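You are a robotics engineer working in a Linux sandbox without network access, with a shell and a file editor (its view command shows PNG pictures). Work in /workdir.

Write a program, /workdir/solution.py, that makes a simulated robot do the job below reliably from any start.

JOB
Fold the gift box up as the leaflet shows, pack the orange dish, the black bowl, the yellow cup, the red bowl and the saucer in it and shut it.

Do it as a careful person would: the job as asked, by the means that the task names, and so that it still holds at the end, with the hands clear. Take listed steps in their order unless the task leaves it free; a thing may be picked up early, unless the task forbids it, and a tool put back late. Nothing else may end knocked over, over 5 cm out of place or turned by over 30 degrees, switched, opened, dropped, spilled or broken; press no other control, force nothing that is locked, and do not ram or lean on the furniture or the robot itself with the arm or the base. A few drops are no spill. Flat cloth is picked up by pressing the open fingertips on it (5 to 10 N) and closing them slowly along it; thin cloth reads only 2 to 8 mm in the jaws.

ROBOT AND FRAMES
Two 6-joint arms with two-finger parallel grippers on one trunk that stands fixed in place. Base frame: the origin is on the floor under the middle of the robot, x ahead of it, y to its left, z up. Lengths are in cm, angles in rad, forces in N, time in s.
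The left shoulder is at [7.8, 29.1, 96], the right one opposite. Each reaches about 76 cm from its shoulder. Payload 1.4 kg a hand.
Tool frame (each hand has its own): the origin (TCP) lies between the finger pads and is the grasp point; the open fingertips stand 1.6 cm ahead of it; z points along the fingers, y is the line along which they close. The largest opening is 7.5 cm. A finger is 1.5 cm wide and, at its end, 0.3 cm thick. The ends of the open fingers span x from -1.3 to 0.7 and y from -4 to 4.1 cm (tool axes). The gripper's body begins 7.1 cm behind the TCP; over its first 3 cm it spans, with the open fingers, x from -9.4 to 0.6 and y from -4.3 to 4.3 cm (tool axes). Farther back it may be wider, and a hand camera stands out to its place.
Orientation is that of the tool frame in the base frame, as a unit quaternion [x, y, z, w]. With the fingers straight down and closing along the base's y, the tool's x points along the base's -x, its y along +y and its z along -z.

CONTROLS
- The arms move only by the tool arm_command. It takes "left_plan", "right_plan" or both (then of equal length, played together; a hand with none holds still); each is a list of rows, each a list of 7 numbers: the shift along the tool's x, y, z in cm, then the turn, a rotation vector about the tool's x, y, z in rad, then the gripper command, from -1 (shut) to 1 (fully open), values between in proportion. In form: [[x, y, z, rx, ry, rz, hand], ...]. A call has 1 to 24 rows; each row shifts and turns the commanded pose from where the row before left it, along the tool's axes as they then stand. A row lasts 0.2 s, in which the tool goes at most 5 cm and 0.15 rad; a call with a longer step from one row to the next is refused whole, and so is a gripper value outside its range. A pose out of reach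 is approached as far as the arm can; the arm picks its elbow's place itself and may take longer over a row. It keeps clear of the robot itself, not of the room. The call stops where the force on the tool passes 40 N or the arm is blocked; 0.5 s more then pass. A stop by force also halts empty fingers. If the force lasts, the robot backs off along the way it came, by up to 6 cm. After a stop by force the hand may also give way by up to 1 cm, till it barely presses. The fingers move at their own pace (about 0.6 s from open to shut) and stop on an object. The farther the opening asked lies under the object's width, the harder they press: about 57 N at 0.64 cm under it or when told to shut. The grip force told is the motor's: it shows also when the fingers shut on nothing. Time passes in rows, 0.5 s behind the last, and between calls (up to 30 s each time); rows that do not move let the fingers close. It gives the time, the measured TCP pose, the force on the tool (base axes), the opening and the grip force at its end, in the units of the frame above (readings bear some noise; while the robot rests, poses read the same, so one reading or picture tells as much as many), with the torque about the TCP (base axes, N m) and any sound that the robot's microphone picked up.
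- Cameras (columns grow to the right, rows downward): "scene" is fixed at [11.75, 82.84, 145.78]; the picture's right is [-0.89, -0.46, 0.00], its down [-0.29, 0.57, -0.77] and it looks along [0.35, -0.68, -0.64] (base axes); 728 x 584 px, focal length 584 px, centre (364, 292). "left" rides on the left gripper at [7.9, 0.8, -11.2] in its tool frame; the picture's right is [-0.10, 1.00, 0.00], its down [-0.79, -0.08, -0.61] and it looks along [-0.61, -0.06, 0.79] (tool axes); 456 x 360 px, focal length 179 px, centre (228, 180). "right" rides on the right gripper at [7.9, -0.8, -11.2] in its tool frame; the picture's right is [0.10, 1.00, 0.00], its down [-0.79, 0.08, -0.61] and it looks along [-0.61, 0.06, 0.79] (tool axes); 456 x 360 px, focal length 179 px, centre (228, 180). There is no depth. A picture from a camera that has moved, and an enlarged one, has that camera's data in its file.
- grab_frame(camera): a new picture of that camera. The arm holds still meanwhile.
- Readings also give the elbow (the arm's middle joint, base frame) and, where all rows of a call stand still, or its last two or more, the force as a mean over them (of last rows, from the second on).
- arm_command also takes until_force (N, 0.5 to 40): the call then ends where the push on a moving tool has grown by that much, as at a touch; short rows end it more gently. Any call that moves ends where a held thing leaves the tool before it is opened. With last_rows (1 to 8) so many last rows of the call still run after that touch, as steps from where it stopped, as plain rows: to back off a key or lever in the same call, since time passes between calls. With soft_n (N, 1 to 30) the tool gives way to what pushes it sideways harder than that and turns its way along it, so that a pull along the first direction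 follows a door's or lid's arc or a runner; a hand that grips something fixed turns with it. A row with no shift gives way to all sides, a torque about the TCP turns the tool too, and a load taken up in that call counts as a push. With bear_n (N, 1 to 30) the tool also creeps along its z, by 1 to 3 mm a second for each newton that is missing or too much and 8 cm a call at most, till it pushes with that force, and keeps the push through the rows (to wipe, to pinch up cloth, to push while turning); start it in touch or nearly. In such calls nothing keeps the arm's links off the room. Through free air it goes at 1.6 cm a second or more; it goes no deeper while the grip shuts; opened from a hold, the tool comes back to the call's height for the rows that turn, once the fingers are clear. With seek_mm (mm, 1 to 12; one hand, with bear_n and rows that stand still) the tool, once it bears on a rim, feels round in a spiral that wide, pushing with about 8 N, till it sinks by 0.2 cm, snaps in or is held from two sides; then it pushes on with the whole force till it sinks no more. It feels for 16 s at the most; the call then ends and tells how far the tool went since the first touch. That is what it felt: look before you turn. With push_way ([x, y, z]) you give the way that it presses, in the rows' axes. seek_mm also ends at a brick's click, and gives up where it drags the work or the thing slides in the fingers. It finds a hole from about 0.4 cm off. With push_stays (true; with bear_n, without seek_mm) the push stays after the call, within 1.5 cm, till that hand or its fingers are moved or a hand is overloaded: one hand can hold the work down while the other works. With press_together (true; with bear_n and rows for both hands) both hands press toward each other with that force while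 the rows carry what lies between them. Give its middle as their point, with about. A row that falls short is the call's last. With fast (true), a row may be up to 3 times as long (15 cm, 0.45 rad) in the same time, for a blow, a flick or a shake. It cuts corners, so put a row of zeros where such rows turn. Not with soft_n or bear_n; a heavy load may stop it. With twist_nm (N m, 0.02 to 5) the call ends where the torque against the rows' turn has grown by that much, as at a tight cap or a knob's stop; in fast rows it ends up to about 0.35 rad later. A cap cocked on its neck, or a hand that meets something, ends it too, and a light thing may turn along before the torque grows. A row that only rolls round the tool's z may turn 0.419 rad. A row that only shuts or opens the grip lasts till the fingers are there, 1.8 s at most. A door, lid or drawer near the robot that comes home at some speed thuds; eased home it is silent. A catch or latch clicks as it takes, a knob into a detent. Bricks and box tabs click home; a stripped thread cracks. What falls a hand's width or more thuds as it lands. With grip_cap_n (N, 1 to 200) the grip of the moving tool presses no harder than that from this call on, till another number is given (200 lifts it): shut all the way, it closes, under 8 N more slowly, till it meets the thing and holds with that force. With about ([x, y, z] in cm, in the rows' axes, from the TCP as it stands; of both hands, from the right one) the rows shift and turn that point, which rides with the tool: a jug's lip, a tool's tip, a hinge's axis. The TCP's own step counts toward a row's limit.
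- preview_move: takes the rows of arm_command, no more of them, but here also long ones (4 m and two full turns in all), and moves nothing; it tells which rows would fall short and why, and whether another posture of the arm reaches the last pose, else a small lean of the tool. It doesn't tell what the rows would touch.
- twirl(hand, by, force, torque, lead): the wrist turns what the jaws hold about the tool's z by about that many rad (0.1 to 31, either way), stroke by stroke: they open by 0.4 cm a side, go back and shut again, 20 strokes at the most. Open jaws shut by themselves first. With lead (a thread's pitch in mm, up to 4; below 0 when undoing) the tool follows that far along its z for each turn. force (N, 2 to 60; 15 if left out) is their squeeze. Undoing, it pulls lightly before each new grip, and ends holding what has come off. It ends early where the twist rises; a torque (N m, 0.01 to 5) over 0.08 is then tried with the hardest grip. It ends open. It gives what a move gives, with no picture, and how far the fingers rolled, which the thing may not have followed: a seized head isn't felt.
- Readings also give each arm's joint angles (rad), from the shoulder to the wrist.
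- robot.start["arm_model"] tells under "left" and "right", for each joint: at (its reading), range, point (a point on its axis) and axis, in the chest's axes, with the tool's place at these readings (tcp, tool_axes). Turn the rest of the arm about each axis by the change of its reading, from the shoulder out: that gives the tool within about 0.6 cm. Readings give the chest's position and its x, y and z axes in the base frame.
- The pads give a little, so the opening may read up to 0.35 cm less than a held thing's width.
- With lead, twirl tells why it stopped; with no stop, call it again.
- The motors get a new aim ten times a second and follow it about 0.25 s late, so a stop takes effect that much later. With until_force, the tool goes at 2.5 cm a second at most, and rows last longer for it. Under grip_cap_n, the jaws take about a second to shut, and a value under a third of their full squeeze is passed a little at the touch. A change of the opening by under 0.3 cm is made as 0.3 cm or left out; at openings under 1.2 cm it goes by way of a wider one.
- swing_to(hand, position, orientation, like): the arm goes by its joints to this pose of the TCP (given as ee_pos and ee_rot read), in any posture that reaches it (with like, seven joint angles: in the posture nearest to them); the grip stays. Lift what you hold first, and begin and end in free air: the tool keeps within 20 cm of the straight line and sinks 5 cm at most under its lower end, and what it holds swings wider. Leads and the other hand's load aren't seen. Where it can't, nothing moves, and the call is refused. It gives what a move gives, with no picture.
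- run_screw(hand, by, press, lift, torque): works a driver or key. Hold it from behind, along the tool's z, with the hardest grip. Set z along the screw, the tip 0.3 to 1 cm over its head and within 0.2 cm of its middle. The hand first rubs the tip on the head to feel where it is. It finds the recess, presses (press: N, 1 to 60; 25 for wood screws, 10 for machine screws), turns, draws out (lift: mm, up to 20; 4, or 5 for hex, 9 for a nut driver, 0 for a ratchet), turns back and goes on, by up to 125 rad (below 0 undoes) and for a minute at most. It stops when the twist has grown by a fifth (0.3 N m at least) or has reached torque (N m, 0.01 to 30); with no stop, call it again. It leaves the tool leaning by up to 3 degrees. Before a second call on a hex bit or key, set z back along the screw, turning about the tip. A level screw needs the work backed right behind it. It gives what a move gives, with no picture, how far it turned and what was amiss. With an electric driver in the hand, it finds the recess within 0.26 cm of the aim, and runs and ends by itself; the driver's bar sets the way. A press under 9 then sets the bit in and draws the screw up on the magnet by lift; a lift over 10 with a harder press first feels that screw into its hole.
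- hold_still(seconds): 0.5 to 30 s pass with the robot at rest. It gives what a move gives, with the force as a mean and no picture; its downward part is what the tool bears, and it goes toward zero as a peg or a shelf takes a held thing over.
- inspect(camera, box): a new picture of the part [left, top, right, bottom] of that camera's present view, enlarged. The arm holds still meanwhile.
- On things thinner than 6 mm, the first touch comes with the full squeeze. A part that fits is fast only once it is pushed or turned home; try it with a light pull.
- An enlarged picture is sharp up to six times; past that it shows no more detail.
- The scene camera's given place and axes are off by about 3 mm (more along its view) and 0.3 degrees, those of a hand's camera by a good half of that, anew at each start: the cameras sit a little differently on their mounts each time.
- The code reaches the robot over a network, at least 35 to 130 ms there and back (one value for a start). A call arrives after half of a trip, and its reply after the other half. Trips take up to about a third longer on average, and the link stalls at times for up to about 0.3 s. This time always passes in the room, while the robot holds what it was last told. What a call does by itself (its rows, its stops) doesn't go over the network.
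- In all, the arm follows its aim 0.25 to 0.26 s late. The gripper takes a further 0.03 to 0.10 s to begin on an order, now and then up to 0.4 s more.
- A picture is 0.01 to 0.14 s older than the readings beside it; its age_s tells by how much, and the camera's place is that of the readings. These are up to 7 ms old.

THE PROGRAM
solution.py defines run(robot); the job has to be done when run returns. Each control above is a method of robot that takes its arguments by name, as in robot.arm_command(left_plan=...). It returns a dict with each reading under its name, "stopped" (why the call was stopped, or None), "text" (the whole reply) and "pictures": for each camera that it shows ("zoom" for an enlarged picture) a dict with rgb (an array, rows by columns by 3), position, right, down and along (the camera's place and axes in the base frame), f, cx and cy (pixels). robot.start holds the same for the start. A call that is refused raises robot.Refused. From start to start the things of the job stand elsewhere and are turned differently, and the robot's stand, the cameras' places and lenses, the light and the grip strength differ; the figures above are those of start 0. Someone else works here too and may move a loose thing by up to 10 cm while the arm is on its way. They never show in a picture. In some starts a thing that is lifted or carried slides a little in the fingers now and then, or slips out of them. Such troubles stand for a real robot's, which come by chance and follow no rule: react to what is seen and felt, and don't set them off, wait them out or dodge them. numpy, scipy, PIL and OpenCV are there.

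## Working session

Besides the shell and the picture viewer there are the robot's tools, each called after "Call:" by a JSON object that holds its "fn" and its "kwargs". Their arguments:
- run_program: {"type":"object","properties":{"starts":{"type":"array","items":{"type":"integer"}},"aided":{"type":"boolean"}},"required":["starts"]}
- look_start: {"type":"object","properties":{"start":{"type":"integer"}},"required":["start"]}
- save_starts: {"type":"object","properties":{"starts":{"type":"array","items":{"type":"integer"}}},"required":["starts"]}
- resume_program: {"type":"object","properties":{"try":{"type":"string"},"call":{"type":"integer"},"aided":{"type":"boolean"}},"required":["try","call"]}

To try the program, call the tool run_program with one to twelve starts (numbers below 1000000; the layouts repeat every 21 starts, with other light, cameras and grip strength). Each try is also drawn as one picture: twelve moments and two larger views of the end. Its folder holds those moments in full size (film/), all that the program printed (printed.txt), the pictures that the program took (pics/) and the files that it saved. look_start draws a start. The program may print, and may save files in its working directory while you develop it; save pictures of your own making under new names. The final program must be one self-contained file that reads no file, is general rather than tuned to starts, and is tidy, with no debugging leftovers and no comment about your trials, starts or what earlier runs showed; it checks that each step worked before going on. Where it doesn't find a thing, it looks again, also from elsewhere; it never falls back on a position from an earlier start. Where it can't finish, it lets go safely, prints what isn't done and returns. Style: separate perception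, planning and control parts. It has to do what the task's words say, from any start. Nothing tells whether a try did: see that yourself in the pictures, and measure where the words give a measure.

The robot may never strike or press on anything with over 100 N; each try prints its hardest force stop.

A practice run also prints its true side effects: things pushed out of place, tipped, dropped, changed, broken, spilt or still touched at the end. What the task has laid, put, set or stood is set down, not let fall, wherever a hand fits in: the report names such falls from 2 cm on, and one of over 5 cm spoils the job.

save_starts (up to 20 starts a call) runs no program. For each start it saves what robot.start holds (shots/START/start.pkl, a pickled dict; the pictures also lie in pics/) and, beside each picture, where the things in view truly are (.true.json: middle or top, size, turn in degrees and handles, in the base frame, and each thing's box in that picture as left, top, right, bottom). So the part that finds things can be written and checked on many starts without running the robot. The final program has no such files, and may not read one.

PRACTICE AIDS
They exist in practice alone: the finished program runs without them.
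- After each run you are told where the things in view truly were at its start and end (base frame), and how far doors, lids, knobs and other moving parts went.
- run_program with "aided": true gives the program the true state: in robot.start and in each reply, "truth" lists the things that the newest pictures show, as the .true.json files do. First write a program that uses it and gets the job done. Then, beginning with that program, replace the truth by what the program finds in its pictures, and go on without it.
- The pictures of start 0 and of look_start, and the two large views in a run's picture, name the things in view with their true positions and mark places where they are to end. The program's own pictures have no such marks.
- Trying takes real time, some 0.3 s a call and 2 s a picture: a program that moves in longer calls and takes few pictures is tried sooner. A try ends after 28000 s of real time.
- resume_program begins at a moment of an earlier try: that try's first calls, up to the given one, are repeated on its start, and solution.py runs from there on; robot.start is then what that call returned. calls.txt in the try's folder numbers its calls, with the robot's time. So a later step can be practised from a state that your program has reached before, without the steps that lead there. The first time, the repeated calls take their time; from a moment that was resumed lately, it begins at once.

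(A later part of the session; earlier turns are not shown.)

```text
truly, at the start (base frame, cm): gift box middle [51.2, -5.4, 74.1], turned 6.0 degrees; orange dish middle [52.8, -40.8, 74.9], turned -31.0 degrees; gift box inside top [51.1, -5.3, 74.3], turned 6.0 degrees; black bowl middle [50.3, -32.0, 75.0], turned -169.0 degrees; yellow cup middle [30.9, -13.8, 75.1], turned 87.0 degrees; red bowl middle [32.6, 15.7, 75.0], turned 92.0 degrees; saucer middle [62.0, 33.7, 74.8], turned 16.0 degrees; gift box left front ear middle [41.6, -17.7, 74.1], turned to -0.0 degrees (shut 90.0, open 0.0); gift box left side middle [40.5, -6.5, 74.1], turned to -0.0 degrees (shut 90.0, open 0.0); gift box left back ear middle [39.4, 4.7, 74.1], turned to 0.0 degrees (shut 90.0, open 0.0); gift box front wall middle [52.3, -16.6, 74.1], turned to -0.0 degrees (shut 90.0, open 0.0); gift box wall top middle [52.5, -19.5, 74.1], turned to -0.0 degrees (shut 90.0, open 0.0); gift box inner wall middle [52.8, -22.3, 74.1], turned to -0.0 degrees (shut 90.0, open 0.0); gift box lid flap middle [48.0, 26.6, 74.1], turned to 0.0 degrees (shut 90.0, open 0.0); gift box back wall middle [50.1, 5.7, 74.1], turned to -0.0 degrees (shut 90.0, open 0.0); gift box left lid wing middle [39.4, 15.8, 74.1], turned to 0.0 degrees (shut 90.0, open 0.0)
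truly, at the end (base frame, cm): gift box middle [51.2, -5.8, 74.2], turned 6.0 degrees; orange dish middle [52.8, -40.8, 74.9], turned -31.0 degrees; gift box inside top [51.2, -5.6, 74.3], turned 6.0 degrees; black bowl middle [50.3, -32.0, 75.0], turned -169.0 degrees; yellow cup middle [30.9, -13.8, 75.1], turned 87.0 degrees; red bowl middle [32.6, 15.7, 75.0], turned 92.0 degrees; saucer middle [62.0, 33.7, 74.8], turned 16.0 degrees; gift box lid flap middle [48.0, 26.2, 74.2], turned to 0.0 degrees (shut 90.0, open 0.0); gift box left front ear middle [41.7, -18.0, 74.2], turned to 0.0 degrees (shut 90.0, open 0.0); gift box left lid wing middle [39.4, 15.4, 74.2], turned to 0.2 degrees (shut 90.0, open 0.0); gift box inner wall middle [52.8, -22.2, 76.6], turned to 12.9 degrees (shut 90.0, open 0.0); gift box wall top middle [52.6, -19.7, 75.4], turned to -0.1 degrees (shut 90.0, open 0.0); gift box lid middle [49.0, 16.1, 74.1], turned to 0.1 degrees (shut 90.0, open 0.0); gift box front wall middle [52.3, -16.9, 74.8], turned to 13.6 degrees (shut 90.0, open 0.0)
truly, parts that move: gift box left front ear turns from 90 (shut) to 0 (open) degrees: -0 at the start, -0 to -0 on the way, 0 at the end; gift box left side turns from 90 (shut) to 0 (open) degrees: -0 at the start, -0 to 0.1 on the way, 0.1 at the end; gift box left back ear turns from 90 (shut) to 0 (open) degrees: 0 at the start, 0 to 0.1 on the way, 0.1 at the end; gift box front wall turns from 90 (shut) to 0 (open) degrees: -0 at the start, -0.3 to 88.5 on the way, 13.6 at the end; gift box wall top turns from 90 (shut) to 0 (open) degrees: -0 at the start, -0.4 to 12.2 on the way, -0.1 at the end; gift box inner wall turns from 90 (shut) to 0 (open) degrees: -0 at the start, -0 to 34.4 on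 the way, 12.9 at the end; gift box lid flap turns from 90 (shut) to 0 (open) degrees: 0 at the start, 0 to 0 on the way, 0 at the end; gift box back wall turns from 90 (shut) to 0 (open) degrees: -0 at the start, -0.2 to 0.1 on the way, -0.1 at the end

start 4: the program ran to its end; ended at 130 s after 57 calls; force stops 0; side effects: none; picture: runs/077_start4/film.png
truly, at the start (base frame, cm): gift box middle [44.7, -2.4, 74.1], turned -14.0 degrees; orange dish middle [52.4, -34.6, 74.9], turned -89.0 degrees; gift box inside top [44.8, -2.3, 74.3], turned -14.0 degrees; black bowl middle [60.9, -31.2, 75.0], turned 56.0 degrees; yellow cup middle [39.5, -29.2, 75.1], turned -43.0 degrees; red bowl middle [43.8, 39.5, 75.0], turned -51.0 degrees; saucer middle [34.6, 34.2, 74.8], turned -95.0 degrees; gift box lid flap middle [52.5, 28.8, 74.1], turned to 0.0 degrees (shut 90.0, open 0.0); gift box left lid wing middle [40.7, 21.5, 74.1], turned to 0.0 degrees (shut 90.0, open 0.0); gift box lid middle [50.0, 18.8, 74.1], turned to 0.0 degrees (shut 90.0, open 0.0); gift box inner wall middle [40.6, -18.9, 74.1], turned to -0.0 degrees (shut 90.0, open 0.0); gift box left back ear middle [37.0, 11.0, 74.1], turned to 0.0 degrees (shut 90.0, open 0.0)
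truly, at the end (base frame, cm): gift box middle [44.5, -2.8, 74.2], turned -14.0 degrees; orange dish middle [52.4, -34.6, 74.9], turned -89.0 degrees; gift box inside top [44.5, -2.6, 74.3], turned -14.0 degrees; black bowl middle [60.9, -31.2, 75.0], turned 56.0 degrees; yellow cup middle [39.5, -29.2, 75.1], turned -43.0 degrees; red bowl middle [43.8, 39.5, 75.0], turned -51.0 degrees; saucer middle [34.6, 34.2, 74.8], turned -95.0 degrees; gift box left lid wing middle [40.6, 21.2, 74.2], turned to 0.3 degrees (shut 90.0, open 0.0); gift box inner wall middle [41.4, -15.0, 80.1], turned to 10.7 degrees (shut 90.0, open 0.0); gift box wall top middle [41.3, -15.3, 77.3], turned to 53.5 degrees (shut 90.0, open 0.0); gift box lid flap middle [52.4, 28.4, 74.2], turned to 0.0 degrees (shut 90.0, open 0.0); gift box front wall middle [41.8, -13.2, 75.6], turned to 33.4 degrees (shut 90.0, open 0.0); gift box left front ear middle [31.4, -11.0, 74.2], turned to 0.0 degrees (shut 90.0, open 0.0); gift box lid middle [49.9, 18.5, 74.1], turned to 0.1 degrees (shut 90.0, open 0.0); gift box left back ear middle [36.9, 10.7, 74.2], turned to 0.1 degrees (shut 90.0, open 0.0)
truly, parts that move: gift box lid flap turns from 90 (shut) to 0 (open) degrees: 0 at the start, 0 to 0 on the way, 0 at the end; gift box left lid wing turns from 90 (shut) to 0 (open) degrees: 0 at the start, 0 to 0.3 on the way, 0.3 at the end; gift box lid turns from 90 (shut) to 0 (open) degrees: 0 at the start, -0.1 to 0.1 on the way, 0.1 at the end; gift box inner wall turns from 90 (shut) to 0 (open) degrees: -0 at the start, -0.2 to 53.2 on the way, 10.7 at the end; gift box left back ear turns from 90 (shut) to 0 (open) degrees: 0 at the start, 0 to 0.1 on the way, 0.1 at the end; gift box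 wall top turns from 90 (shut) to 0 (open) degrees: -0 at the start, -0 to 100.8 on the way, 53.5 at the end; gift box front wall turns from 90 (shut) to 0 (open) degrees: -0 at the start, -0.3 to 78.8 on the way, 33.4 at the end; gift box right front ear turns from 90 (shut) to 0 (open) degrees: -0 at the start, -0 to -0 on the way, 0 at the end

start 5: the program ran to its end; ended at 160 s after 75 calls; force stops 0; side effects: none; picture: runs/077_start5/film.png
truly, at the start (base frame, cm): gift box middle [29.5, -4.0, 74.1], turned 22.0 degrees; orange dish middle [48.4, -44.5, 74.9], turned 110.0 degrees; gift box inside top [29.4, -3.9, 74.3], turned 22.0 degrees; black bowl middle [39.1, -26.2, 75.0], turned 80.0 degrees; yellow cup middle [58.6, -30.3, 75.1], turned 22.0 degrees; red bowl middle [28.2, 33.3, 75.0], turned 31.0 degrees; saucer middle [47.9, 40.2, 74.8], turned 143.0 degrees; gift box right back ear middle [35.2, 10.4, 74.1], turned to 0.0 degrees (shut 90.0, open 0.0); gift box inner wall middle [35.9, -19.7, 74.1], turned to -0.0 degrees (shut 90.0, open 0.0); gift box wall top middle [34.9, -17.1, 74.1], turned to -0.0 degrees (shut 90.0, open 0.0); gift box back wall middle [25.2, 6.4, 74.1], turned to -0.0 degrees (shut 90.0, open 0.0); gift box right lid wing middle [30.0, 20.2, 74.1], turned to 0.0 degrees (shut 90.0, open 0.0); gift box front wall middle [33.8, -14.4, 74.1], turned to -0.0 degrees (shut 90.0, open 0.0); gift box lid middle [21.2, 16.3, 74.1], turned to -0.0 degrees (shut 90.0, open 0.0); gift box right side middle [39.4, 0.0, 74.1], turned to -0.0 degrees (shut 90.0, open 0.0); gift box left front ear middle [23.9, -18.5, 74.1], turned to -0.0 degrees (shut 90.0, open 0.0)
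truly, at the end (base frame, cm): gift box middle [29.5, -4.1, 74.2], turned 22.0 degrees; orange dish middle [48.4, -44.5, 74.9], turned 110.0 degrees; gift box inside top [29.5, -3.9, 74.3], turned 22.0 degrees; black bowl middle [41.0, -51.8, 75.0], turned 79.0 degrees; yellow cup middle [58.6, -30.3, 75.1], turned 22.0 degrees; red bowl middle [28.2, 33.3, 75.0], turned 31.0 degrees; saucer middle [47.9, 40.2, 74.8], turned 143.0 degrees; gift box lid flap middle [17.3, 25.7, 74.2], turned to 0.0 degrees (shut 90.0, open 0.0); gift box right lid wing middle [30.0, 20.2, 74.2], turned to 0.2 degrees (shut 90.0, open 0.0); gift box inner wall middle [34.4, -15.8, 80.1], turned to 12.3 degrees (shut 90.0, open 0.0); gift box left front ear middle [23.9, -18.5, 74.2], turned to 0.0 degrees (shut 90.0, open 0.0); gift box wall top middle [34.5, -16.1, 77.2], turned to 52.4 degrees (shut 90.0, open 0.0); gift box lid middle [21.2, 16.2, 74.1], turned to 0.0 degrees (shut 90.0, open 0.0); gift box front wall middle [33.7, -14.1, 75.5], turned to 32.4 degrees (shut 90.0, open 0.0); gift box right back ear middle [35.2, 10.4, 74.2], turned to 0.0 degrees (shut 90.0, open 0.0); gift box left lid wing middle [12.1, 12.8, 74.2], turned to 0.1 degrees (shut 90.0, open 0.0)
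truly, parts that move: gift box right back ear turns from 90 (shut) to 0 (open) degrees: 0 at the start, 0 to 0.1 on the way, 0 at the end; gift box inner wall turns from 90 (shut) to 0 (open) degrees: -0 at the start, -0.1 to 44.2 on the way, 12.3 at the end; gift box wall top turns from 90 (shut) to 0 (open) degrees: -0 at the start, -0 to 95.8 on the way, 52.4 at the end; gift box back wall turns from 90 (shut) to 0 (open) degrees: -0 at the start, -0.1 to 0.1 on the way, -0 at the end; gift box right lid wing turns from 90 (shut) to 0 (open) degrees: 0 at the start, 0 to 0.2 on the way, 0.2 at the end; gift box front wall turns from 90 (shut) to 0 (open) degrees: -0 at the start, -0.2 to 77.3 on the way, 32.4 at the end; gift box lid turns from 90 (shut) to 0 (open) degrees: -0 at the start, -0.1 to 0.1 on the way, 0 at the end; gift box right side turns from 90 (shut) to 0 (open) degrees: -0 at the start, -0 to 0.1 on the way, 0.1 at the end

start 6: the program ran to its end; ended at 151 s after 67 calls; force stops 0; side effects: none; picture: runs/077_start6/film.png
truly, at the start (base frame, cm): gift box middle [49.6, -12.3, 74.1], turned 6.0 degrees; orange dish middle [48.2, -51.4, 74.9], turned 179.0 degrees; gift box inside top [49.6, -12.2, 74.3], turned 6.0 degrees; black bowl middle [56.9, -45.1, 75.0], turned 69.0 degrees; yellow cup middle [36.5, -35.9, 75.1], turned 105.0 degrees; red bowl middle [28.5, 8.3, 75.0], turned -114.0 degrees; saucer middle [48.0, 30.5, 74.8], turned 84.0 degrees; gift box left back ear middle [37.8, -2.4, 74.1], turned to 0.0 degrees (shut 90.0, open 0.0); gift box left lid wing middle [37.6, 8.7, 74.1], turned to 0.0 degrees (shut 90.0, open 0.0); gift box left side middle [39.0, -13.5, 74.1], turned to -0.0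 degrees (shut 90.0, open 0.0); gift box back wall middle [48.4, -1.2, 74.1], turned to -0.0 degrees (shut 90.0, open 0.0); gift box lid middle [47.3, 9.5, 74.1], turned to 0.0 degrees (shut 90.0, open 0.0); gift box lid flap middle [46.2, 19.6, 74.1], turned to 0.0 degrees (shut 90.0, open 0.0); gift box left front ear middle [40.2, -24.7, 74.1], turned to -0.0 degrees (shut 90.0, open 0.0); gift box right lid wing middle [56.9, 10.8, 74.1], turned to 0.0 degrees (shut 90.0, open 0.0); gift box right back ear middle [59.1, -0.1, 74.1], turned to 0.0 degrees (shut 90.0, open 0.0)
truly, at the end (base frame, cm): gift box middle [49.7, -12.2, 74.2], turned 6.0 degrees; orange dish middle [48.2, -51.4, 74.9], turned 179.0 degrees; gift box inside top [49.6, -12.0, 74.3], turned 6.0 degrees; black bowl middle [56.9, -45.1, 75.0], turned 69.0 degrees; yellow cup middle [36.5, -35.9, 75.1], turned 105.0 degrees; red bowl middle [28.5, 8.3, 75.0], turned -114.0 degrees; saucer middle [48.0, 30.5, 74.8], turned 84.0 degrees; gift box left front ear middle [40.1, -24.5, 74.2], turned to 0.4 degrees (shut 90.0, open 0.0); gift box inner wall middle [51.0, -25.2, 79.8], turned to 11.1 degrees (shut 90.0, open 0.0); gift box wall top middle [51.0, -25.3, 76.9], turned to 54.2 degrees (shut 90.0, open 0.0); gift box front wall middle [50.8, -23.1, 75.4], turned to 28.6 degrees (shut 90.0, open 0.0); gift box lid flap middle [46.4, 19.8, 74.2], turned to 0.0 degrees (shut 90.0, open 0.0); gift box left side middle [39.0, -13.3, 74.2], turned to 0.1 degrees (shut 90.0, open 0.0)
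truly, parts that move: gift box left back ear turns from 90 (shut) to 0 (open) degrees: 0 at the start, 0 to 0.1 on the way, 0.1 at the end; gift box left lid wing turns from 90 (shut) to 0 (open) degrees: 0 at the start, 0 to 0.2 on the way, 0.2 at the end; gift box left side turns from 90 (shut) to 0 (open) degrees: -0 at the start, -0 to 0.1 on the way, 0.1 at the end; gift box back wall turns from 90 (shut) to 0 (open) degrees: -0 at the start, -0.2 to 0.1 on the way, -0.1 at the end; gift box lid turns from 90 (shut) to 0 (open) degrees: 0 at the start, -0.1 to 0.2 on the way, 0.1 at the end; gift box lid flap turns from 90 (shut) to 0 (open) degrees: 0 at the start, 0 to 0 on the way, 0 at the end; gift box left front ear turns from 90 (shut) to 0 (open) degrees: -0 at the start, -0 to 0.5 on the way, 0.4 at the end; gift box right lid wing turns from 90 (shut) to 0 (open) degrees: 0 at the start, 0 to 0.1 on the way, 0.1 at the end

start 7: the program ran to its end; ended at 135 s after 56 calls; force stops 0; side effects: none; picture: runs/077_start7/film.png
truly, at the start (base frame, cm): gift box middle [47.8, -10.0, 74.1], turned -12.0 degrees; orange dish middle [39.1, -42.6, 74.9], turned -115.0 degrees; gift box inside top [47.9, -9.9, 74.3], turned -12.0 degrees; black bowl middle [55.9, -36.4, 75.0], turned 75.0 degrees; yellow cup middle [67.1, -33.5, 75.1], turned -34.0 degrees; red bowl middle [43.3, 27.8, 75.0], turned -89.0 degrees; saucer middle [57.6, 35.1, 74.8], turned 13.0 degrees; gift box left back ear middle [39.7, 3.1, 74.1], turned to 0.0 degrees (shut 90.0, open 0.0); gift box left side middle [37.4, -7.8, 74.1], turned to -0.0 degrees (shut 90.0, open 0.0); gift box left lid wing middle [43.1, 13.8, 74.1], turned to 0.0 degrees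 (shut 90.0, open 0.0); gift box back wall middle [50.2, 0.9, 74.1], turned to -0.0 degrees (shut 90.0, open 0.0); gift box lid middle [52.4, 11.4, 74.1], turned to 0.0 degrees (shut 90.0, open 0.0); gift box left front ear middle [35.0, -18.8, 74.1], turned to -0.0 degrees (shut 90.0, open 0.0); gift box inner wall middle [44.3, -26.6, 74.1], turned to -0.0 degrees (shut 90.0, open 0.0); gift box lid flap middle [54.6, 21.4, 74.1], turned to 0.0 degrees (shut 90.0, open 0.0); gift box wall top middle [44.9, -23.8, 74.1], turned to -0.0 degrees (shut 90.0, open 0.0)
truly, at the end (base frame, cm): gift box middle [47.8, -10.1, 74.2], turned -12.0 degrees; orange dish middle [39.1, -42.6, 74.9], turned -115.0 degrees; gift box inside top [47.8, -10.0, 74.3], turned -12.0 degrees; black bowl middle [55.9, -36.4, 75.0], turned 75.0 degrees; yellow cup middle [67.1, -33.5, 75.1], turned -34.0 degrees; red bowl middle [43.3, 27.8, 75.0], turned -89.0 degrees; saucer middle [57.6, 35.1, 74.8], turned 13.0 degrees; gift box inner wall middle [44.4, -26.3, 76.7], turned to 18.1 degrees (shut 90.0, open 0.0); gift box wall top middle [44.9, -23.8, 75.4], turned to -1.6 degrees (shut 90.0, open 0.0); gift box left front ear middle [35.0, -18.9, 74.2], turned to 0.1 degrees (shut 90.0, open 0.0); gift box front wall middle [45.5, -21.1, 74.7], turned to 12.9 degrees (shut 90.0, open 0.0); gift box left lid wing middle [42.9, 13.6, 74.2], turned to 0.2 degrees (shut 90.0, open 0.0); gift box lid flap middle [54.4, 21.3, 74.2], turned to 0.0 degrees (shut 90.0, open 0.0)
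truly, parts that move: gift box left back ear turns from 90 (shut) to 0 (open) degrees: 0 at the start, 0 to 0.1 on the way, 0.1 at the end; gift box left side turns from 90 (shut) to 0 (open) degrees: -0 at the start, -0 to 0.1 on the way, 0.1 at the end; gift box left lid wing turns from 90 (shut) to 0 (open) degrees: 0 at the start, 0 to 0.2 on the way, 0.2 at the end; gift box back wall turns from 90 (shut) to 0 (open) degrees: -0 at the start, -0.1 to 0.1 on the way, -0.1 at the end; gift box lid turns from 90 (shut) to 0 (open) degrees: 0 at the start, -0.1 to 0.1 on the way, 0.1 at the end; gift box left front ear turns from 90 (shut) to 0 (open) degrees: -0 at the start, -0 to 0.1 on the way, 0.1 at the end; gift box inner wall turns from 90 (shut) to 0 (open) degrees: -0 at the start, -0.2 to 49.5 on the way, 18.1 at the end; gift box lid flap turns from 90 (shut) to 0 (open) degrees: 0 at the start, 0 to 0 on the way, 0 at the end

start 9: the program ran to its end; ended at 136 s after 63 calls; force stops 0; side effects: none; picture: runs/077_start9/film.png
truly, at the start (base frame, cm): gift box middle [43.9, -7.2, 74.1], turned 12.0 degrees; orange dish middle [53.6, -37.1, 74.9], turned -129.0 degrees; gift box inside top [43.9, -7.0, 74.3], turned 12.0 degrees; black bowl middle [34.3, -36.7, 75.0], turned 159.0 degrees; yellow cup middle [57.1, -29.7, 75.1], turned -83.0 degrees; red bowl middle [39.4, 33.4, 75.0], turned -132.0 degrees; saucer middle [40.1, 48.9, 74.8], turned -29.0 degrees; gift box left front ear middle [35.9, -20.5, 74.1], turned to -0.0 degrees (shut 90.0, open 0.0); gift box left lid wing middle [29.7, 12.4, 74.1], turned to 0.0 degrees (shut 90.0, open 0.0); gift box left back ear middle [31.1, 1.4, 74.1], turned to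 0.0 degrees (shut 90.0, open 0.0); gift box left side middle [33.5, -9.5, 74.1], turned to -0.0 degrees (shut 90.0, open 0.0); gift box front wall middle [46.4, -18.2, 74.1], turned to -0.0 degrees (shut 90.0, open 0.0); gift box wall top middle [47.0, -21.0, 74.1], turned to -0.0 degrees (shut 90.0, open 0.0); gift box inner wall middle [47.6, -23.8, 74.1], turned to -0.0 degrees (shut 90.0, open 0.0); gift box lid middle [39.2, 14.2, 74.1], turned to 0.0 degrees (shut 90.0, open 0.0); gift box back wall middle [41.5, 3.8, 74.1], turned to -0.0 degrees (shut 90.0, open 0.0)
truly, at the end (base frame, cm): gift box middle [43.8, -7.1, 74.2], turned 12.0 degrees; orange dish middle [53.6, -37.1, 74.9], turned -129.0 degrees; gift box inside top [43.8, -6.9, 74.3], turned 12.0 degrees; black bowl middle [34.3, -36.7, 75.0], turned 159.0 degrees; yellow cup middle [57.1, -29.7, 75.1], turned -83.0 degrees; red bowl middle [39.4, 33.4, 75.0], turned -132.0 degrees; saucer middle [40.1, 48.9, 74.8], turned -29.0 degrees; gift box lid flap middle [37.0, 24.4, 74.2], turned to 0.0 degrees (shut 90.0, open 0.0); gift box left front ear middle [35.7, -20.3, 74.2], turned to 0.1 degrees (shut 90.0, open 0.0); gift box inner wall middle [46.6, -19.8, 79.7], turned to 10.5 degrees (shut 90.0, open 0.0); gift box wall top middle [46.6, -20.0, 76.9], turned to 56.1 degrees (shut 90.0, open 0.0); gift box left lid wing middle [29.6, 12.6, 74.2], turned to 0.3 degrees (shut 90.0, open 0.0); gift box front wall middle [46.1, -17.7, 75.3], turned to 27.6 degrees (shut 90.0, open 0.0); gift box lid middle [39.1, 14.4, 74.1], turned to 0.1 degrees (shut 90.0, open 0.0); gift box right lid wing middle [48.5, 16.7, 74.2], turned to 0.1 degrees (shut 90.0, open 0.0); gift box left side middle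 [33.3, -9.3, 74.2], turned to 0.1 degrees (shut 90.0, open 0.0)
truly, parts that move: gift box left front ear turns from 90 (shut) to 0 (open) degrees: -0 at the start, -0 to 0.1 on the way, 0.1 at the end; gift box left lid wing turns from 90 (shut) to 0 (open) degrees: 0 at the start, 0 to 0.3 on the way, 0.3 at the end; gift box left back ear turns from 90 (shut) to 0 (open) degrees: 0 at the start, 0 to 0.1 on the way, 0.1 at the end; gift box left side turns from 90 (shut) to 0 (open) degrees: -0 at the start, -0 to 0.1 on the way, 0.1 at the end; gift box front wall turns from 90 (shut) to 0 (open) degrees: -0 at the start, -0.3 to 92.2 on the way, 27.6 at the end; gift box wall top turns from 90 (shut) to 0 (open) degrees: -0 at the start, -0 to 97.1 on the way, 56.1 at the end; gift box inner wall turns from 90 (shut) to 0 (open) degrees: -0 at the start, -0 to 32.9 on the way, 10.5 at the end; gift box lid turns from 90 (shut) to 0 (open) degrees: 0 at the start, -0.1 to 0.3 on the way, 0.1 at the end

start 10: the program ran to its end; ended at 130 s after 58 calls; force stops 0; side effects: none; picture: runs/077_start10/film.png
truly, at the start (base frame, cm): gift box middle [40.1, -16.2, 74.1], turned 5.0 degrees; orange dish middle [41.8, -42.2, 74.9], turned -41.0 degrees; gift box inside top [40.1, -16.0, 74.3], turned 5.0 degrees; black bowl middle [30.1, -39.9, 75.0], turned -173.0 degrees; yellow cup middle [54.6, -53.0, 75.1], turned 9.0 degrees; red bowl middle [59.4, 13.5, 75.0], turned -95.0 degrees; saucer middle [48.7, 35.3, 74.8], turned -85.0 degrees; gift box lid flap middle [37.4, 15.9, 74.1], turned to 0.0 degrees (shut 90.0, open 0.0); gift box left front ear middle [30.4, -28.3, 74.1], turned to -0.0 degrees (shut 90.0, open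 0.0); gift box left lid wing middle [28.6, 5.2, 74.1], turned to 0.0 degrees (shut 90.0, open 0.0); gift box lid middle [38.3, 5.7, 74.1], turned to 0.0 degrees (shut 90.0, open 0.0); gift box inner wall middle [41.5, -33.1, 74.1], turned to -0.0 degrees (shut 90.0, open 0.0); gift box right lid wing middle [47.9, 6.8, 74.1], turned to 0.0 degrees (shut 90.0, open 0.0); gift box wall top middle [41.3, -30.3, 74.1], turned to -0.0 degrees (shut 90.0, open 0.0); gift box front wall middle [41.0, -27.4, 74.1], turned to -0.0 degrees (shut 90.0, open 0.0)
truly, at the end (base frame, cm): gift box middle [40.1, -15.9, 74.2], turned 5.0 degrees; orange dish middle [41.8, -42.2, 74.9], turned -41.0 degrees; gift box inside top [40.1, -15.7, 74.3], turned 5.0 degrees; black bowl middle [30.1, -39.9, 75.0], turned -173.0 degrees; yellow cup middle [54.6, -53.0, 75.1], turned 9.0 degrees; red bowl middle [59.4, 13.5, 75.0], turned -95.0 degrees; saucer middle [48.7, 35.3, 74.8], turned -85.0 degrees; gift box inner wall middle [41.4, -31.9, 77.9], turned to 16.6 degrees (shut 90.0, open 0.0); gift box left front ear middle [30.4, -28.0, 74.2], turned to 0.0 degrees (shut 90.0, open 0.0); gift box wall top middle [41.2, -29.6, 76.2], turned to -1.4 degrees (shut 90.0, open 0.0); gift box front wall middle [41.0, -26.9, 75.1], turned to 22.6 degrees (shut 90.0, open 0.0); gift box left side middle [29.4, -16.8, 74.2], turned to 0.1 degrees (shut 90.0, open 0.0); gift box lid flap middle [37.4, 16.1, 74.2], turned to 0.0 degrees (shut 90.0, open 0.0); gift box right front ear middle [51.7, -26.2, 74.2], turned to 0.1 degrees (shut 90.0, open 0.0)
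truly, parts that move: gift box lid flap turns from 90 (shut) to 0 (open) degrees: 0 at the start, 0 to 0 on the way, 0 at the end; gift box left front ear turns from 90 (shut) to 0 (open) degrees: -0 at the start, -0 to -0 on the way, 0 at the end; gift box left lid wing turns from 90 (shut) to 0 (open) degrees: 0 at the start, 0 to 0.2 on the way, 0.2 at the end; gift box lid turns from 90 (shut) to 0 (open) degrees: 0 at the start, 0 to 0.1 on the way, 0 at the end; gift box inner wall turns from 90 (shut) to 0 (open) degrees: -0 at the start, -0 to 41.9 on the way, 16.6 at the end; gift box right lid wing turns from 90 (shut) to 0 (open) degrees: 0 at the start, 0 to 0 on the way, 0 at the end; gift box wall top turns from 90 (shut) to 0 (open) degrees: -0 at the start, -1.4 to 13.1 on the way, -1.4 at the end; gift box front wall turns from 90 (shut) to 0 (open) degrees: -0 at the start, -0.2 to 82.1 on the way, 22.6 at the end

start 11: the program ran to its end; ended at 184 s after 84 calls; force stops 0; side effects: none; picture: runs/077_start11/film.png
truly, at the start (base frame, cm): gift box middle [51.8, -9.2, 74.1], turned 19.0 degrees; orange dish middle [48.4, -34.7, 74.9], turned 5.0 degrees; gift box inside top [51.7, -9.0, 74.3], turned 19.0 degrees; black bowl middle [72.3, -36.2, 75.0], turned 138.0 degrees; yellow cup middle [60.5, -34.8, 75.1], turned 158.0 degrees; red bowl middle [57.8, 27.0, 75.0], turned 52.0 degrees; saucer middle [75.0, 30.9, 74.8], turned 150.0 degrees; gift box lid flap middle [41.5, 21.3, 74.1], turned to 0.0 degrees (shut 90.0, open 0.0); gift box left lid wing middle [35.5, 8.8, 74.1], turned to 0.0 degrees (shut 90.0, open 0.0); gift box lid middle [44.8, 11.6, 74.1], turned to 0.0 degrees (shut 90.0, open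 0.0); gift box left front ear middle [45.3, -23.2, 74.1], turned to -0.0 degrees (shut 90.0, open 0.0); gift box right lid wing middle [53.9, 15.0, 74.1], turned to 0.0 degrees (shut 90.0, open 0.0)
truly, at the end (base frame, cm): gift box middle [48.1, -7.8, 74.2], turned 14.0 degrees; orange dish middle [48.4, -34.7, 74.9], turned 5.0 degrees; gift box inside top [48.1, -7.6, 74.3], turned 14.0 degrees; black bowl middle [72.3, -36.2, 75.0], turned 138.0 degrees; yellow cup middle [60.5, -34.8, 75.1], turned 158.0 degrees; red bowl middle [57.8, 27.0, 75.0], turned 52.0 degrees; saucer middle [75.0, 30.9, 74.8], turned 150.0 degrees; gift box lid flap middle [40.5, 23.4, 74.2], turned to 0.1 degrees (shut 90.0, open 0.0); gift box left front ear middle [40.4, -21.3, 74.2], turned to 0.1 degrees (shut 90.0, open 0.0); gift box inner wall middle [52.0, -23.8, 76.9], turned to 15.3 degrees (shut 90.0, open 0.0); gift box wall top middle [51.4, -21.3, 75.6], turned to -1.0 degrees (shut 90.0, open 0.0); gift box left lid wing middle [33.4, 11.5, 74.2], turned to 0.2 degrees (shut 90.0, open 0.0); gift box front wall middle [50.8, -18.6, 74.8], turned to 15.2 degrees (shut 90.0, open 0.0); gift box lid middle [42.9, 13.5, 74.1], turned to 0.0 degrees (shut 90.0, open 0.0); gift box left side middle [37.7, -10.3, 74.2], turned to 0.2 degrees (shut 90.0, open 0.0)
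truly, parts that move: gift box lid flap turns from 90 (shut) to 0 (open) degrees: 0 at the start, 0 to 0.1 on the way, 0.1 at the end; gift box left lid wing turns from 90 (shut) to 0 (open) degrees: 0 at the start, 0 to 0.2 on the way, 0.2 at the end; gift box lid turns from 90 (shut) to 0 (open) degrees: 0 at the start, 0 to 0.1 on the way, 0 at the end; gift box left front ear turns from 90 (shut) to 0 (open) degrees: -0 at the start, -0 to 0.1 on the way, 0.1 at the end; gift box right lid wing turns from 90 (shut) to 0 (open) degrees: 0 at the start, 0 to 0.3 on the way, 0.3 at the end; gift box inner wall turns from 90 (shut) to 0 (open) degrees: -0 at the start, -0.8 to 36.1 on the way, 15.3 at the end; gift box wall top turns from 90 (shut) to 0 (open) degrees: -0 at the start, -1 to 10.5 on the way, -1 at the end; gift box front wall turns from 90 (shut) to 0 (open) degrees: -0 at the start, -0.2 to 89.7 on the way, 15.2 at the end

start 12: the program ran to its end; ended at 133 s after 60 calls; force stops 0; side effects: none; picture: runs/077_start12/film.png
truly, at the start (base frame, cm): gift box middle [29.0, -5.3, 74.1], turned -2.0 degrees; orange dish middle [53.2, -29.3, 74.9], turned 68.0 degrees; gift box inside top [29.0, -5.2, 74.3], turned -2.0 degrees; black bowl middle [50.5, -42.7, 75.0], turned -93.0 degrees; yellow cup middle [29.2, -35.4, 75.1], turned -56.0 degrees; red bowl middle [24.3, 41.3, 75.0], turned -146.0 degrees; saucer middle [43.3, 30.5, 74.8], turned -75.0 degrees; gift box wall top middle [28.6, -19.5, 74.1], turned to -0.0 degrees (shut 90.0, open 0.0); gift box inner wall middle [28.5, -22.3, 74.1], turned to -0.0 degrees (shut 90.0, open 0.0); gift box front wall middle [28.6, -16.6, 74.1], turned to -0.0 degrees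 (shut 90.0, open 0.0); gift box right front ear middle [39.3, -16.9, 74.1], turned to -0.0 degrees (shut 90.0, open 0.0); gift box right side middle [39.7, -5.7, 74.1], turned to -0.0 degrees (shut 90.0, open 0.0); gift box lid flap middle [30.0, 26.8, 74.1], turned to 0.0 degrees (shut 90.0, open 0.0); gift box left side middle [18.3, -5.0, 74.1], turned to -0.0 degrees (shut 90.0, open 0.0); gift box back wall middle [29.3, 5.9, 74.1], turned to -0.0 degrees (shut 90.0, open 0.0); gift box right back ear middle [40.0, 5.5, 74.1], turned to 0.0 degrees (shut 90.0, open 0.0)
truly, at the end (base frame, cm): gift box middle [29.1, -5.2, 74.2], turned -1.0 degrees; orange dish middle [53.2, -29.3, 74.9], turned 68.0 degrees; gift box inside top [29.1, -5.0, 74.3], turned -1.0 degrees; black bowl middle [50.5, -42.7, 75.0], turned -93.0 degrees; yellow cup middle [29.2, -35.4, 75.1], turned -56.0 degrees; red bowl middle [24.3, 41.3, 75.0], turned -146.0 degrees; saucer middle [43.3, 30.5, 74.8], turned -75.0 degrees; gift box lid flap middle [29.8, 27.0, 74.2], turned to 0.0 degrees (shut 90.0, open 0.0); gift box inner wall middle [28.8, -17.7, 79.9], turned to 10.0 degrees (shut 90.0, open 0.0); gift box wall top middle [28.8, -18.2, 77.1], turned to 60.0 degrees (shut 90.0, open 0.0); gift box front wall middle [28.8, -16.1, 75.5], turned to 30.9 degrees (shut 90.0, open 0.0); gift box lid middle [29.6, 16.7, 74.1], turned to 0.1 degrees (shut 90.0, open 0.0); gift box left lid wing middle [19.9, 17.3, 74.2], turned to 0.1 degrees (shut 90.0, open 0.0); gift box left front ear middle [18.1, -16.2, 74.2], turned to 0.0 degrees (shut 90.0, open 0.0); gift box right front ear middle [39.5, -16.7, 74.2], turned to 0.0 degrees (shut 90.0, open 0.0); gift box right lid wing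 middle [39.3, 16.8, 74.2], turned to 0.2 degrees (shut 90.0, open 0.0)
truly, parts that move: gift box wall top turns from 90 (shut) to 0 (open) degrees: -0 at the start, -0 to 103.1 on the way, 60 at the end; gift box inner wall turns from 90 (shut) to 0 (open) degrees: -0 at the start, -0.4 to 55.6 on the way, 10 at the end; gift box front wall turns from 90 (shut) to 0 (open) degrees: -0 at the start, -0.2 to 73.6 on the way, 30.9 at the end; gift box right front ear turns from 90 (shut) to 0 (open) degrees: -0 at the start, -0 to -0 on the way, 0 at the end; gift box right side turns from 90 (shut) to 0 (open) degrees: -0 at the start, -0 to 0.1 on the way, 0.1 at the end; gift box lid flap turns from 90 (shut) to 0 (open) degrees: 0 at the start, 0 to 0 on the way, 0 at the end; gift box left side turns from 90 (shut) to 0 (open) degrees: -0 at the start, -0 to 0.1 on the way, 0.1 at the end; gift box back wall turns from 90 (shut) to 0 (open) degrees: -0 at the start, -0.1 to 0.1 on the way, -0.1 at the end
```

```bash
cd /workdir && for s in 0 4 12 1 5 9 2 6 10 3 7 11; do echo "$s: $(grep -E 'depth' runs/077_start$s/log.txt | cut -c8-200) $(grep -E 'Break|STOP|!' runs/077_start$s/log.txt | sed 's/.*) //' | cut -c1-60 | tr '\n' ';')"; done
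```

```text
0:  0.5: 36,-0,20 r5.3 o0.00 F2 S44 | 1,-2,17 r7.4 o0.00 F2 S44 | 9,-2,16 r6.8 o0.00 F1 S44 | 15,-2,16 r5.8 o0.00 F1 S44 | 15,-2,16 r5.8 o0.00 F2 S44 | 15,-2,16 r5.7 o0.00 F1 S43 fw 27±2/15 wt 42±4/-2 iw 11±4/16  ;
4:  0.5: 53,13,4 r4.8 o0.26 F3 | 26,58,1 r4.7 o0.26 F8 | 24,80,0 r4.7 o0.26 F5 | 24,101,4 r4.6 o0.23 F2 | 26,100,4 r4.6 o0.23 F2 | 26,99,4 r4.6 o0.23 F3 fw 35/33 wt 48±4/54 iw 17±3/11  ;
12:  0.5: 46,22,4 r4.8 o0.27 F2 | 26,62,1 r4.8 o0.30 F7 | 25,83,-0 r4.7 o0.30 F4 | 29,101,0 r4.7 o0.27 F7 | 28,102,1 r4.7 o0.23 F8 | 26,103,1 r4.7 o0.23 F9 fw 36±2/31 wt 48±5 iw 17±4/10  ;
1:  0.9: 53,16,4 r4.5 o0.27 F3 | 30,57,1 r4.7 o0.32 F9 | 26,79,-1 r4.7 o0.27 F5 | 28,99,3 r4.7 o0.23 F3 | 31,95,3 r4.7 o0.23 F5 | 29,97,4 r4.8 o0.23 F6 fw 39/38 wt 47±5/53 iw 15±4/9  ;
5:  0.9: 44,22,6 r4.5 o0.27 F3 | 32,50,4 r4.6 o0.25 F9 | 28,73,4 r4.5 o0.25 F7 | 29,94,7 r4.6 o0.23 F6 | 29,94,7 r4.6 o0.23 F7 | 26,95,9 r4.6 o0.23 F7 fw 36±2/32 wt 46±5/52 iw 15±4/12  ;
9:  0.9: 66,6,3 r4.6 o0.26 F4 | 64,20,2 r4.7 o0.34 F16 | 7,88,9 r5.3 o0.23 F10 | 24,94,14 r5.3 o0.26 F7 | 24,95,14 r5.3 o0.26 F7 | 24,95,13 r5.4 o0.26 F7 fw 36±2/28 wt 47±5/56 iw 16±4/10  ;
2:  1.3: -0,1,94 r6.1 o0.57 F13 S38 | -0,1,90 r6.4 o0.23 F15 S21 | -0,3,103 r5.6 o0.23 F11 S20 | -0,4,124 r4.3 o0.27 F12 S21 | -0,3,126 r4.2 o0.27 F16 S22 | -0,2,128 r4.2 o0.27 F19 S21 fw 26±2/19 wt 48±4/6 iw 17±3/76  ;
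6:  1.3: 61,8,3 r4.2 o0.26 F5 | 56,28,3 r4.3 o0.37 F12 | 9,89,6 r4.8 o0.24 F5 | 22,97,12 r4.8 o0.25 F4 | 23,97,12 r4.7 o0.25 F5 | 27,94,11 r4.8 o0.25 F6 fw 38/29 wt 46±5/54 iw 15±4/11  ;
10:  1.3: 34,1,20 r3.8 o0.00 F1 S43 | 9,-0,18 r6.0 o0.00 F1 S44 | 19,-1,17 r6.1 o0.00 F0 S43 | 22,-1,17 r5.2 o0.00 F2 S43 | 22,-1,17 r5.1 o0.00 F1 S43 | 22,-1,17 r5.2 o0.00 F1 S43 fw 38±3/23 wt 50±5/-1 iw 18±6/17  ;
3:  1.7: 36,2,17 r3.6 o0.00 F0 S41 | 0,-0,14 r5.8 o0.00 F3 S41 | 7,-0,12 r6.4 o0.00 F2 S41 | 14,-0,13 r5.4 o0.00 F1 S42 | 14,-0,13 r5.6 o0.00 F1 S41 | 14,-0,13 r5.5 o0.00 F2 S41 fw 40±3/14 wt 49±5/-0 iw 17±5/13  ;
7:  1.7: 33,-0,22 r3.4 o0.00 F1 | 0,-0,22 r6.0 o0.00 F2 | 11,-2,18 r6.8 o0.00 F0 | 13,-2,18 r5.5 o0.00 F0 | 13,-2,18 r5.6 o0.00 F1 | 13,-2,18 r5.2 o0.00 F1 fw 28/13 wt 43±4/-2 iw 12±3/18  ;
11:  1.7: 38,0,18 r3.4 o0.00 F2 S40 | 1,-0,18 r5.6 o0.00 F2 S41 | 12,-1,15 r5.8 o0.00 F2 S41 | 15,-1,15 r4.8 o0.00 F1 S40 | 15,-1,15 r5.1 o0.00 F1 S40 | 15,-1,15 r5.0 o0.00 F2 S40 fw 37±3/15 wt 50±5/-1 iw 18±6/15  nofit[80];
```

```bash
cd /workdir && for s in 0 3 10 2; do awk '/^## [0-9]+ Raise/{p=1} p' runs/077_start$s/detail.txt | grep -E 'look|NOFIT|^##' | cut -c1-110| sed 's/^## //; s/ ((.*//' | head -9; done; cat dev/util.py | head -30
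```

```text
33 Raise iw r(0.0,1.0,0.2)
 35 look hand sh0.98/224/5 51,5,8(e0.4) iw 16/18
 39 look hand sh0.98/185/5 51,4,8(e0.3) iw 16/18
 46 look hand sh0.96/200/2 51,4,7(e0.2) fw 46/46 wt 5±4/1 iw 21±3/22
 46 look hand sh0.72/181/2 51,4,7(e0.2) fw 0±6/46 iw 16±8/22
46 Drag box r(5.2)
 48 look hand sh0.97/154/5 51,5,8(e0.4) fw 45/46 wt 6±4/1 iw 22±3/22
 55 look hand sh0.91/142/6 51,5,8(e0.4) fw 44/46 wt 7±4/1 iw 23/22
 62 look hand sh0.88/169/4 50,-0,17(e0.3) fw 44/44 wt 7±4/1 iw 23/22
14 Raise iw r(0.0,1.0,0.2)
 16 look hand sh0.98/226/24 51,-6,5(e0.3) iw 17/15
 20 look hand sh0.96/176/1 51,-6,5(e0.3) iw 17/15
 27 look hand sh0.95/194/1 51,-6,5(e0.3) fw 46/48 wt 6±4/3 iw 23±3/18
 27 NOFIT hand sh0.68/172/0 51,-6,5(e0.3) fw -0±6/48 iw 17±8/18
27 Break iw r(1.5,1.0,0.2)
 29 look hand sh0.99/209/4 51,-6,5(e0.3) fw 46/48 wt 6±4/3 iw 22±2/18
 33 look hand sh0.96/183/3 51,-6,5(e0.3) fw 45/48 wt 6±4/3 iw 22/18
 53 look hand sh0.74/126/0 51,-6,5(e0.2) fw 40±4/14 wt 49±5/-0 iw 17±7/13
13 Raise iw r(-1.5,1.0,0.0)
 15 look hand sh0.98/226/13 40,-16,5(e0.4) iw 15/16
 19 look hand sh0.96/193/3 40,-16,4(e0.4) iw 14/16
 26 look hand sh0.85/182/1 40,-16,5(e0.3) fw 49±3/44 wt 3±5/1 iw 21±6/20
 26 look hand sh0.78/208/1 40,-16,5(e0.3) fw 0±6/44 iw 14±8/20
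26 Break iw r(0.0,1.0,0.0)
 28 look hand sh0.97/199/1 40,-16,5(e0.3) fw 46/44 wt 6±5/1 iw 23±5/20
 32 look hand sh0.88/170/3 40,-16,5(e0.2) fw 46/44 wt 7±4/1 iw 24±4/20
 53 look hand sh0.76/125/1 40,-16,5(e0.3) fw 39±4/23 wt 49±5/-1 iw 17±6/17
17 Raise iw r(0.0,1.0,0.0)
 20 look hand sh0.98/147/8 40,-3,-11(e0.2) iw 17±2
 25 look hand sh0.98/212/2 40,-3,-11(e0.2) iw 14/13
 32 look hand sh0.96/241/1 40,-3,-11(e0.4) fw 45±3/41 wt 4±5/6 iw 22±5/27
 32 look hand sh0.95/247/48 40,-3,-11(e0.4) fw 36/41 wt 16±5/6 iw 28±5/27
32 Break iw r(-1.5,1.0,0.2)
 34 look hand sh0.98/208/10 40,-3,-11(e0.3) fw 41/41 wt 8±5/6 iw 25±4/27
 40 look hand sh0.94/153/3 40,-3,-11(e0.3) fw 42/41 wt 7±4/6 iw 24±3/27
 61 look hand sh0.93/119/9 40,-3,-11(e0.1) fw 26±2/19 wt 48±4/6 iw 17±3/76
import json,glob,os,numpy as np,cv2
from PIL import Image
np.set_printoptions(precision=2, suppress=True, linewidth=200)
def last(): return sorted(glob.glob('/workdir/runs/*'))[-1]
def run(n): return glob.glob(f'/workdir/runs/{n:03d}_*')[0]
def load(path):
    c=json.load(open(path[:-4]+'.json'))
    c={k:(np.array(v) if isinstance(v,list) else v) for k,v in c.items()}
    c['rgb']=np.array(Image.open(path).convert('RGB'))
    return c
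def proj(c,P):
    d=np.asarray(P,float)-c['position']
    z=d@c['along']
    return np.stack([c['cx']+c['f']*(d@c['right'])/z,c['cy']+c['f']*(d@c['down'])/z],-1)
def sheet(ims,cols,out,scale=1.0):
    ims=[Image.open(i).convert('RGB') if isinstance(i,str) else (Image.fromarray(i) if isinstance(i,np.ndarray) else i) for i in ims]
    w=int(max(i.width for i in ims)*scale);h=int(max(i.height for i in ims)*scale)
    W=Image.new('RGB',(w*cols,h*((len(ims)+cols-1)//cols)))
    for k,im in enumerate(ims):
        s=min(w/im.width,h/im.height)
        W.paste(im.resize((int(im.width*s),int(im.height*s)),Image.LANCZOS),((k%cols)*w,(k//cols)*h))
    W.save(out)
```

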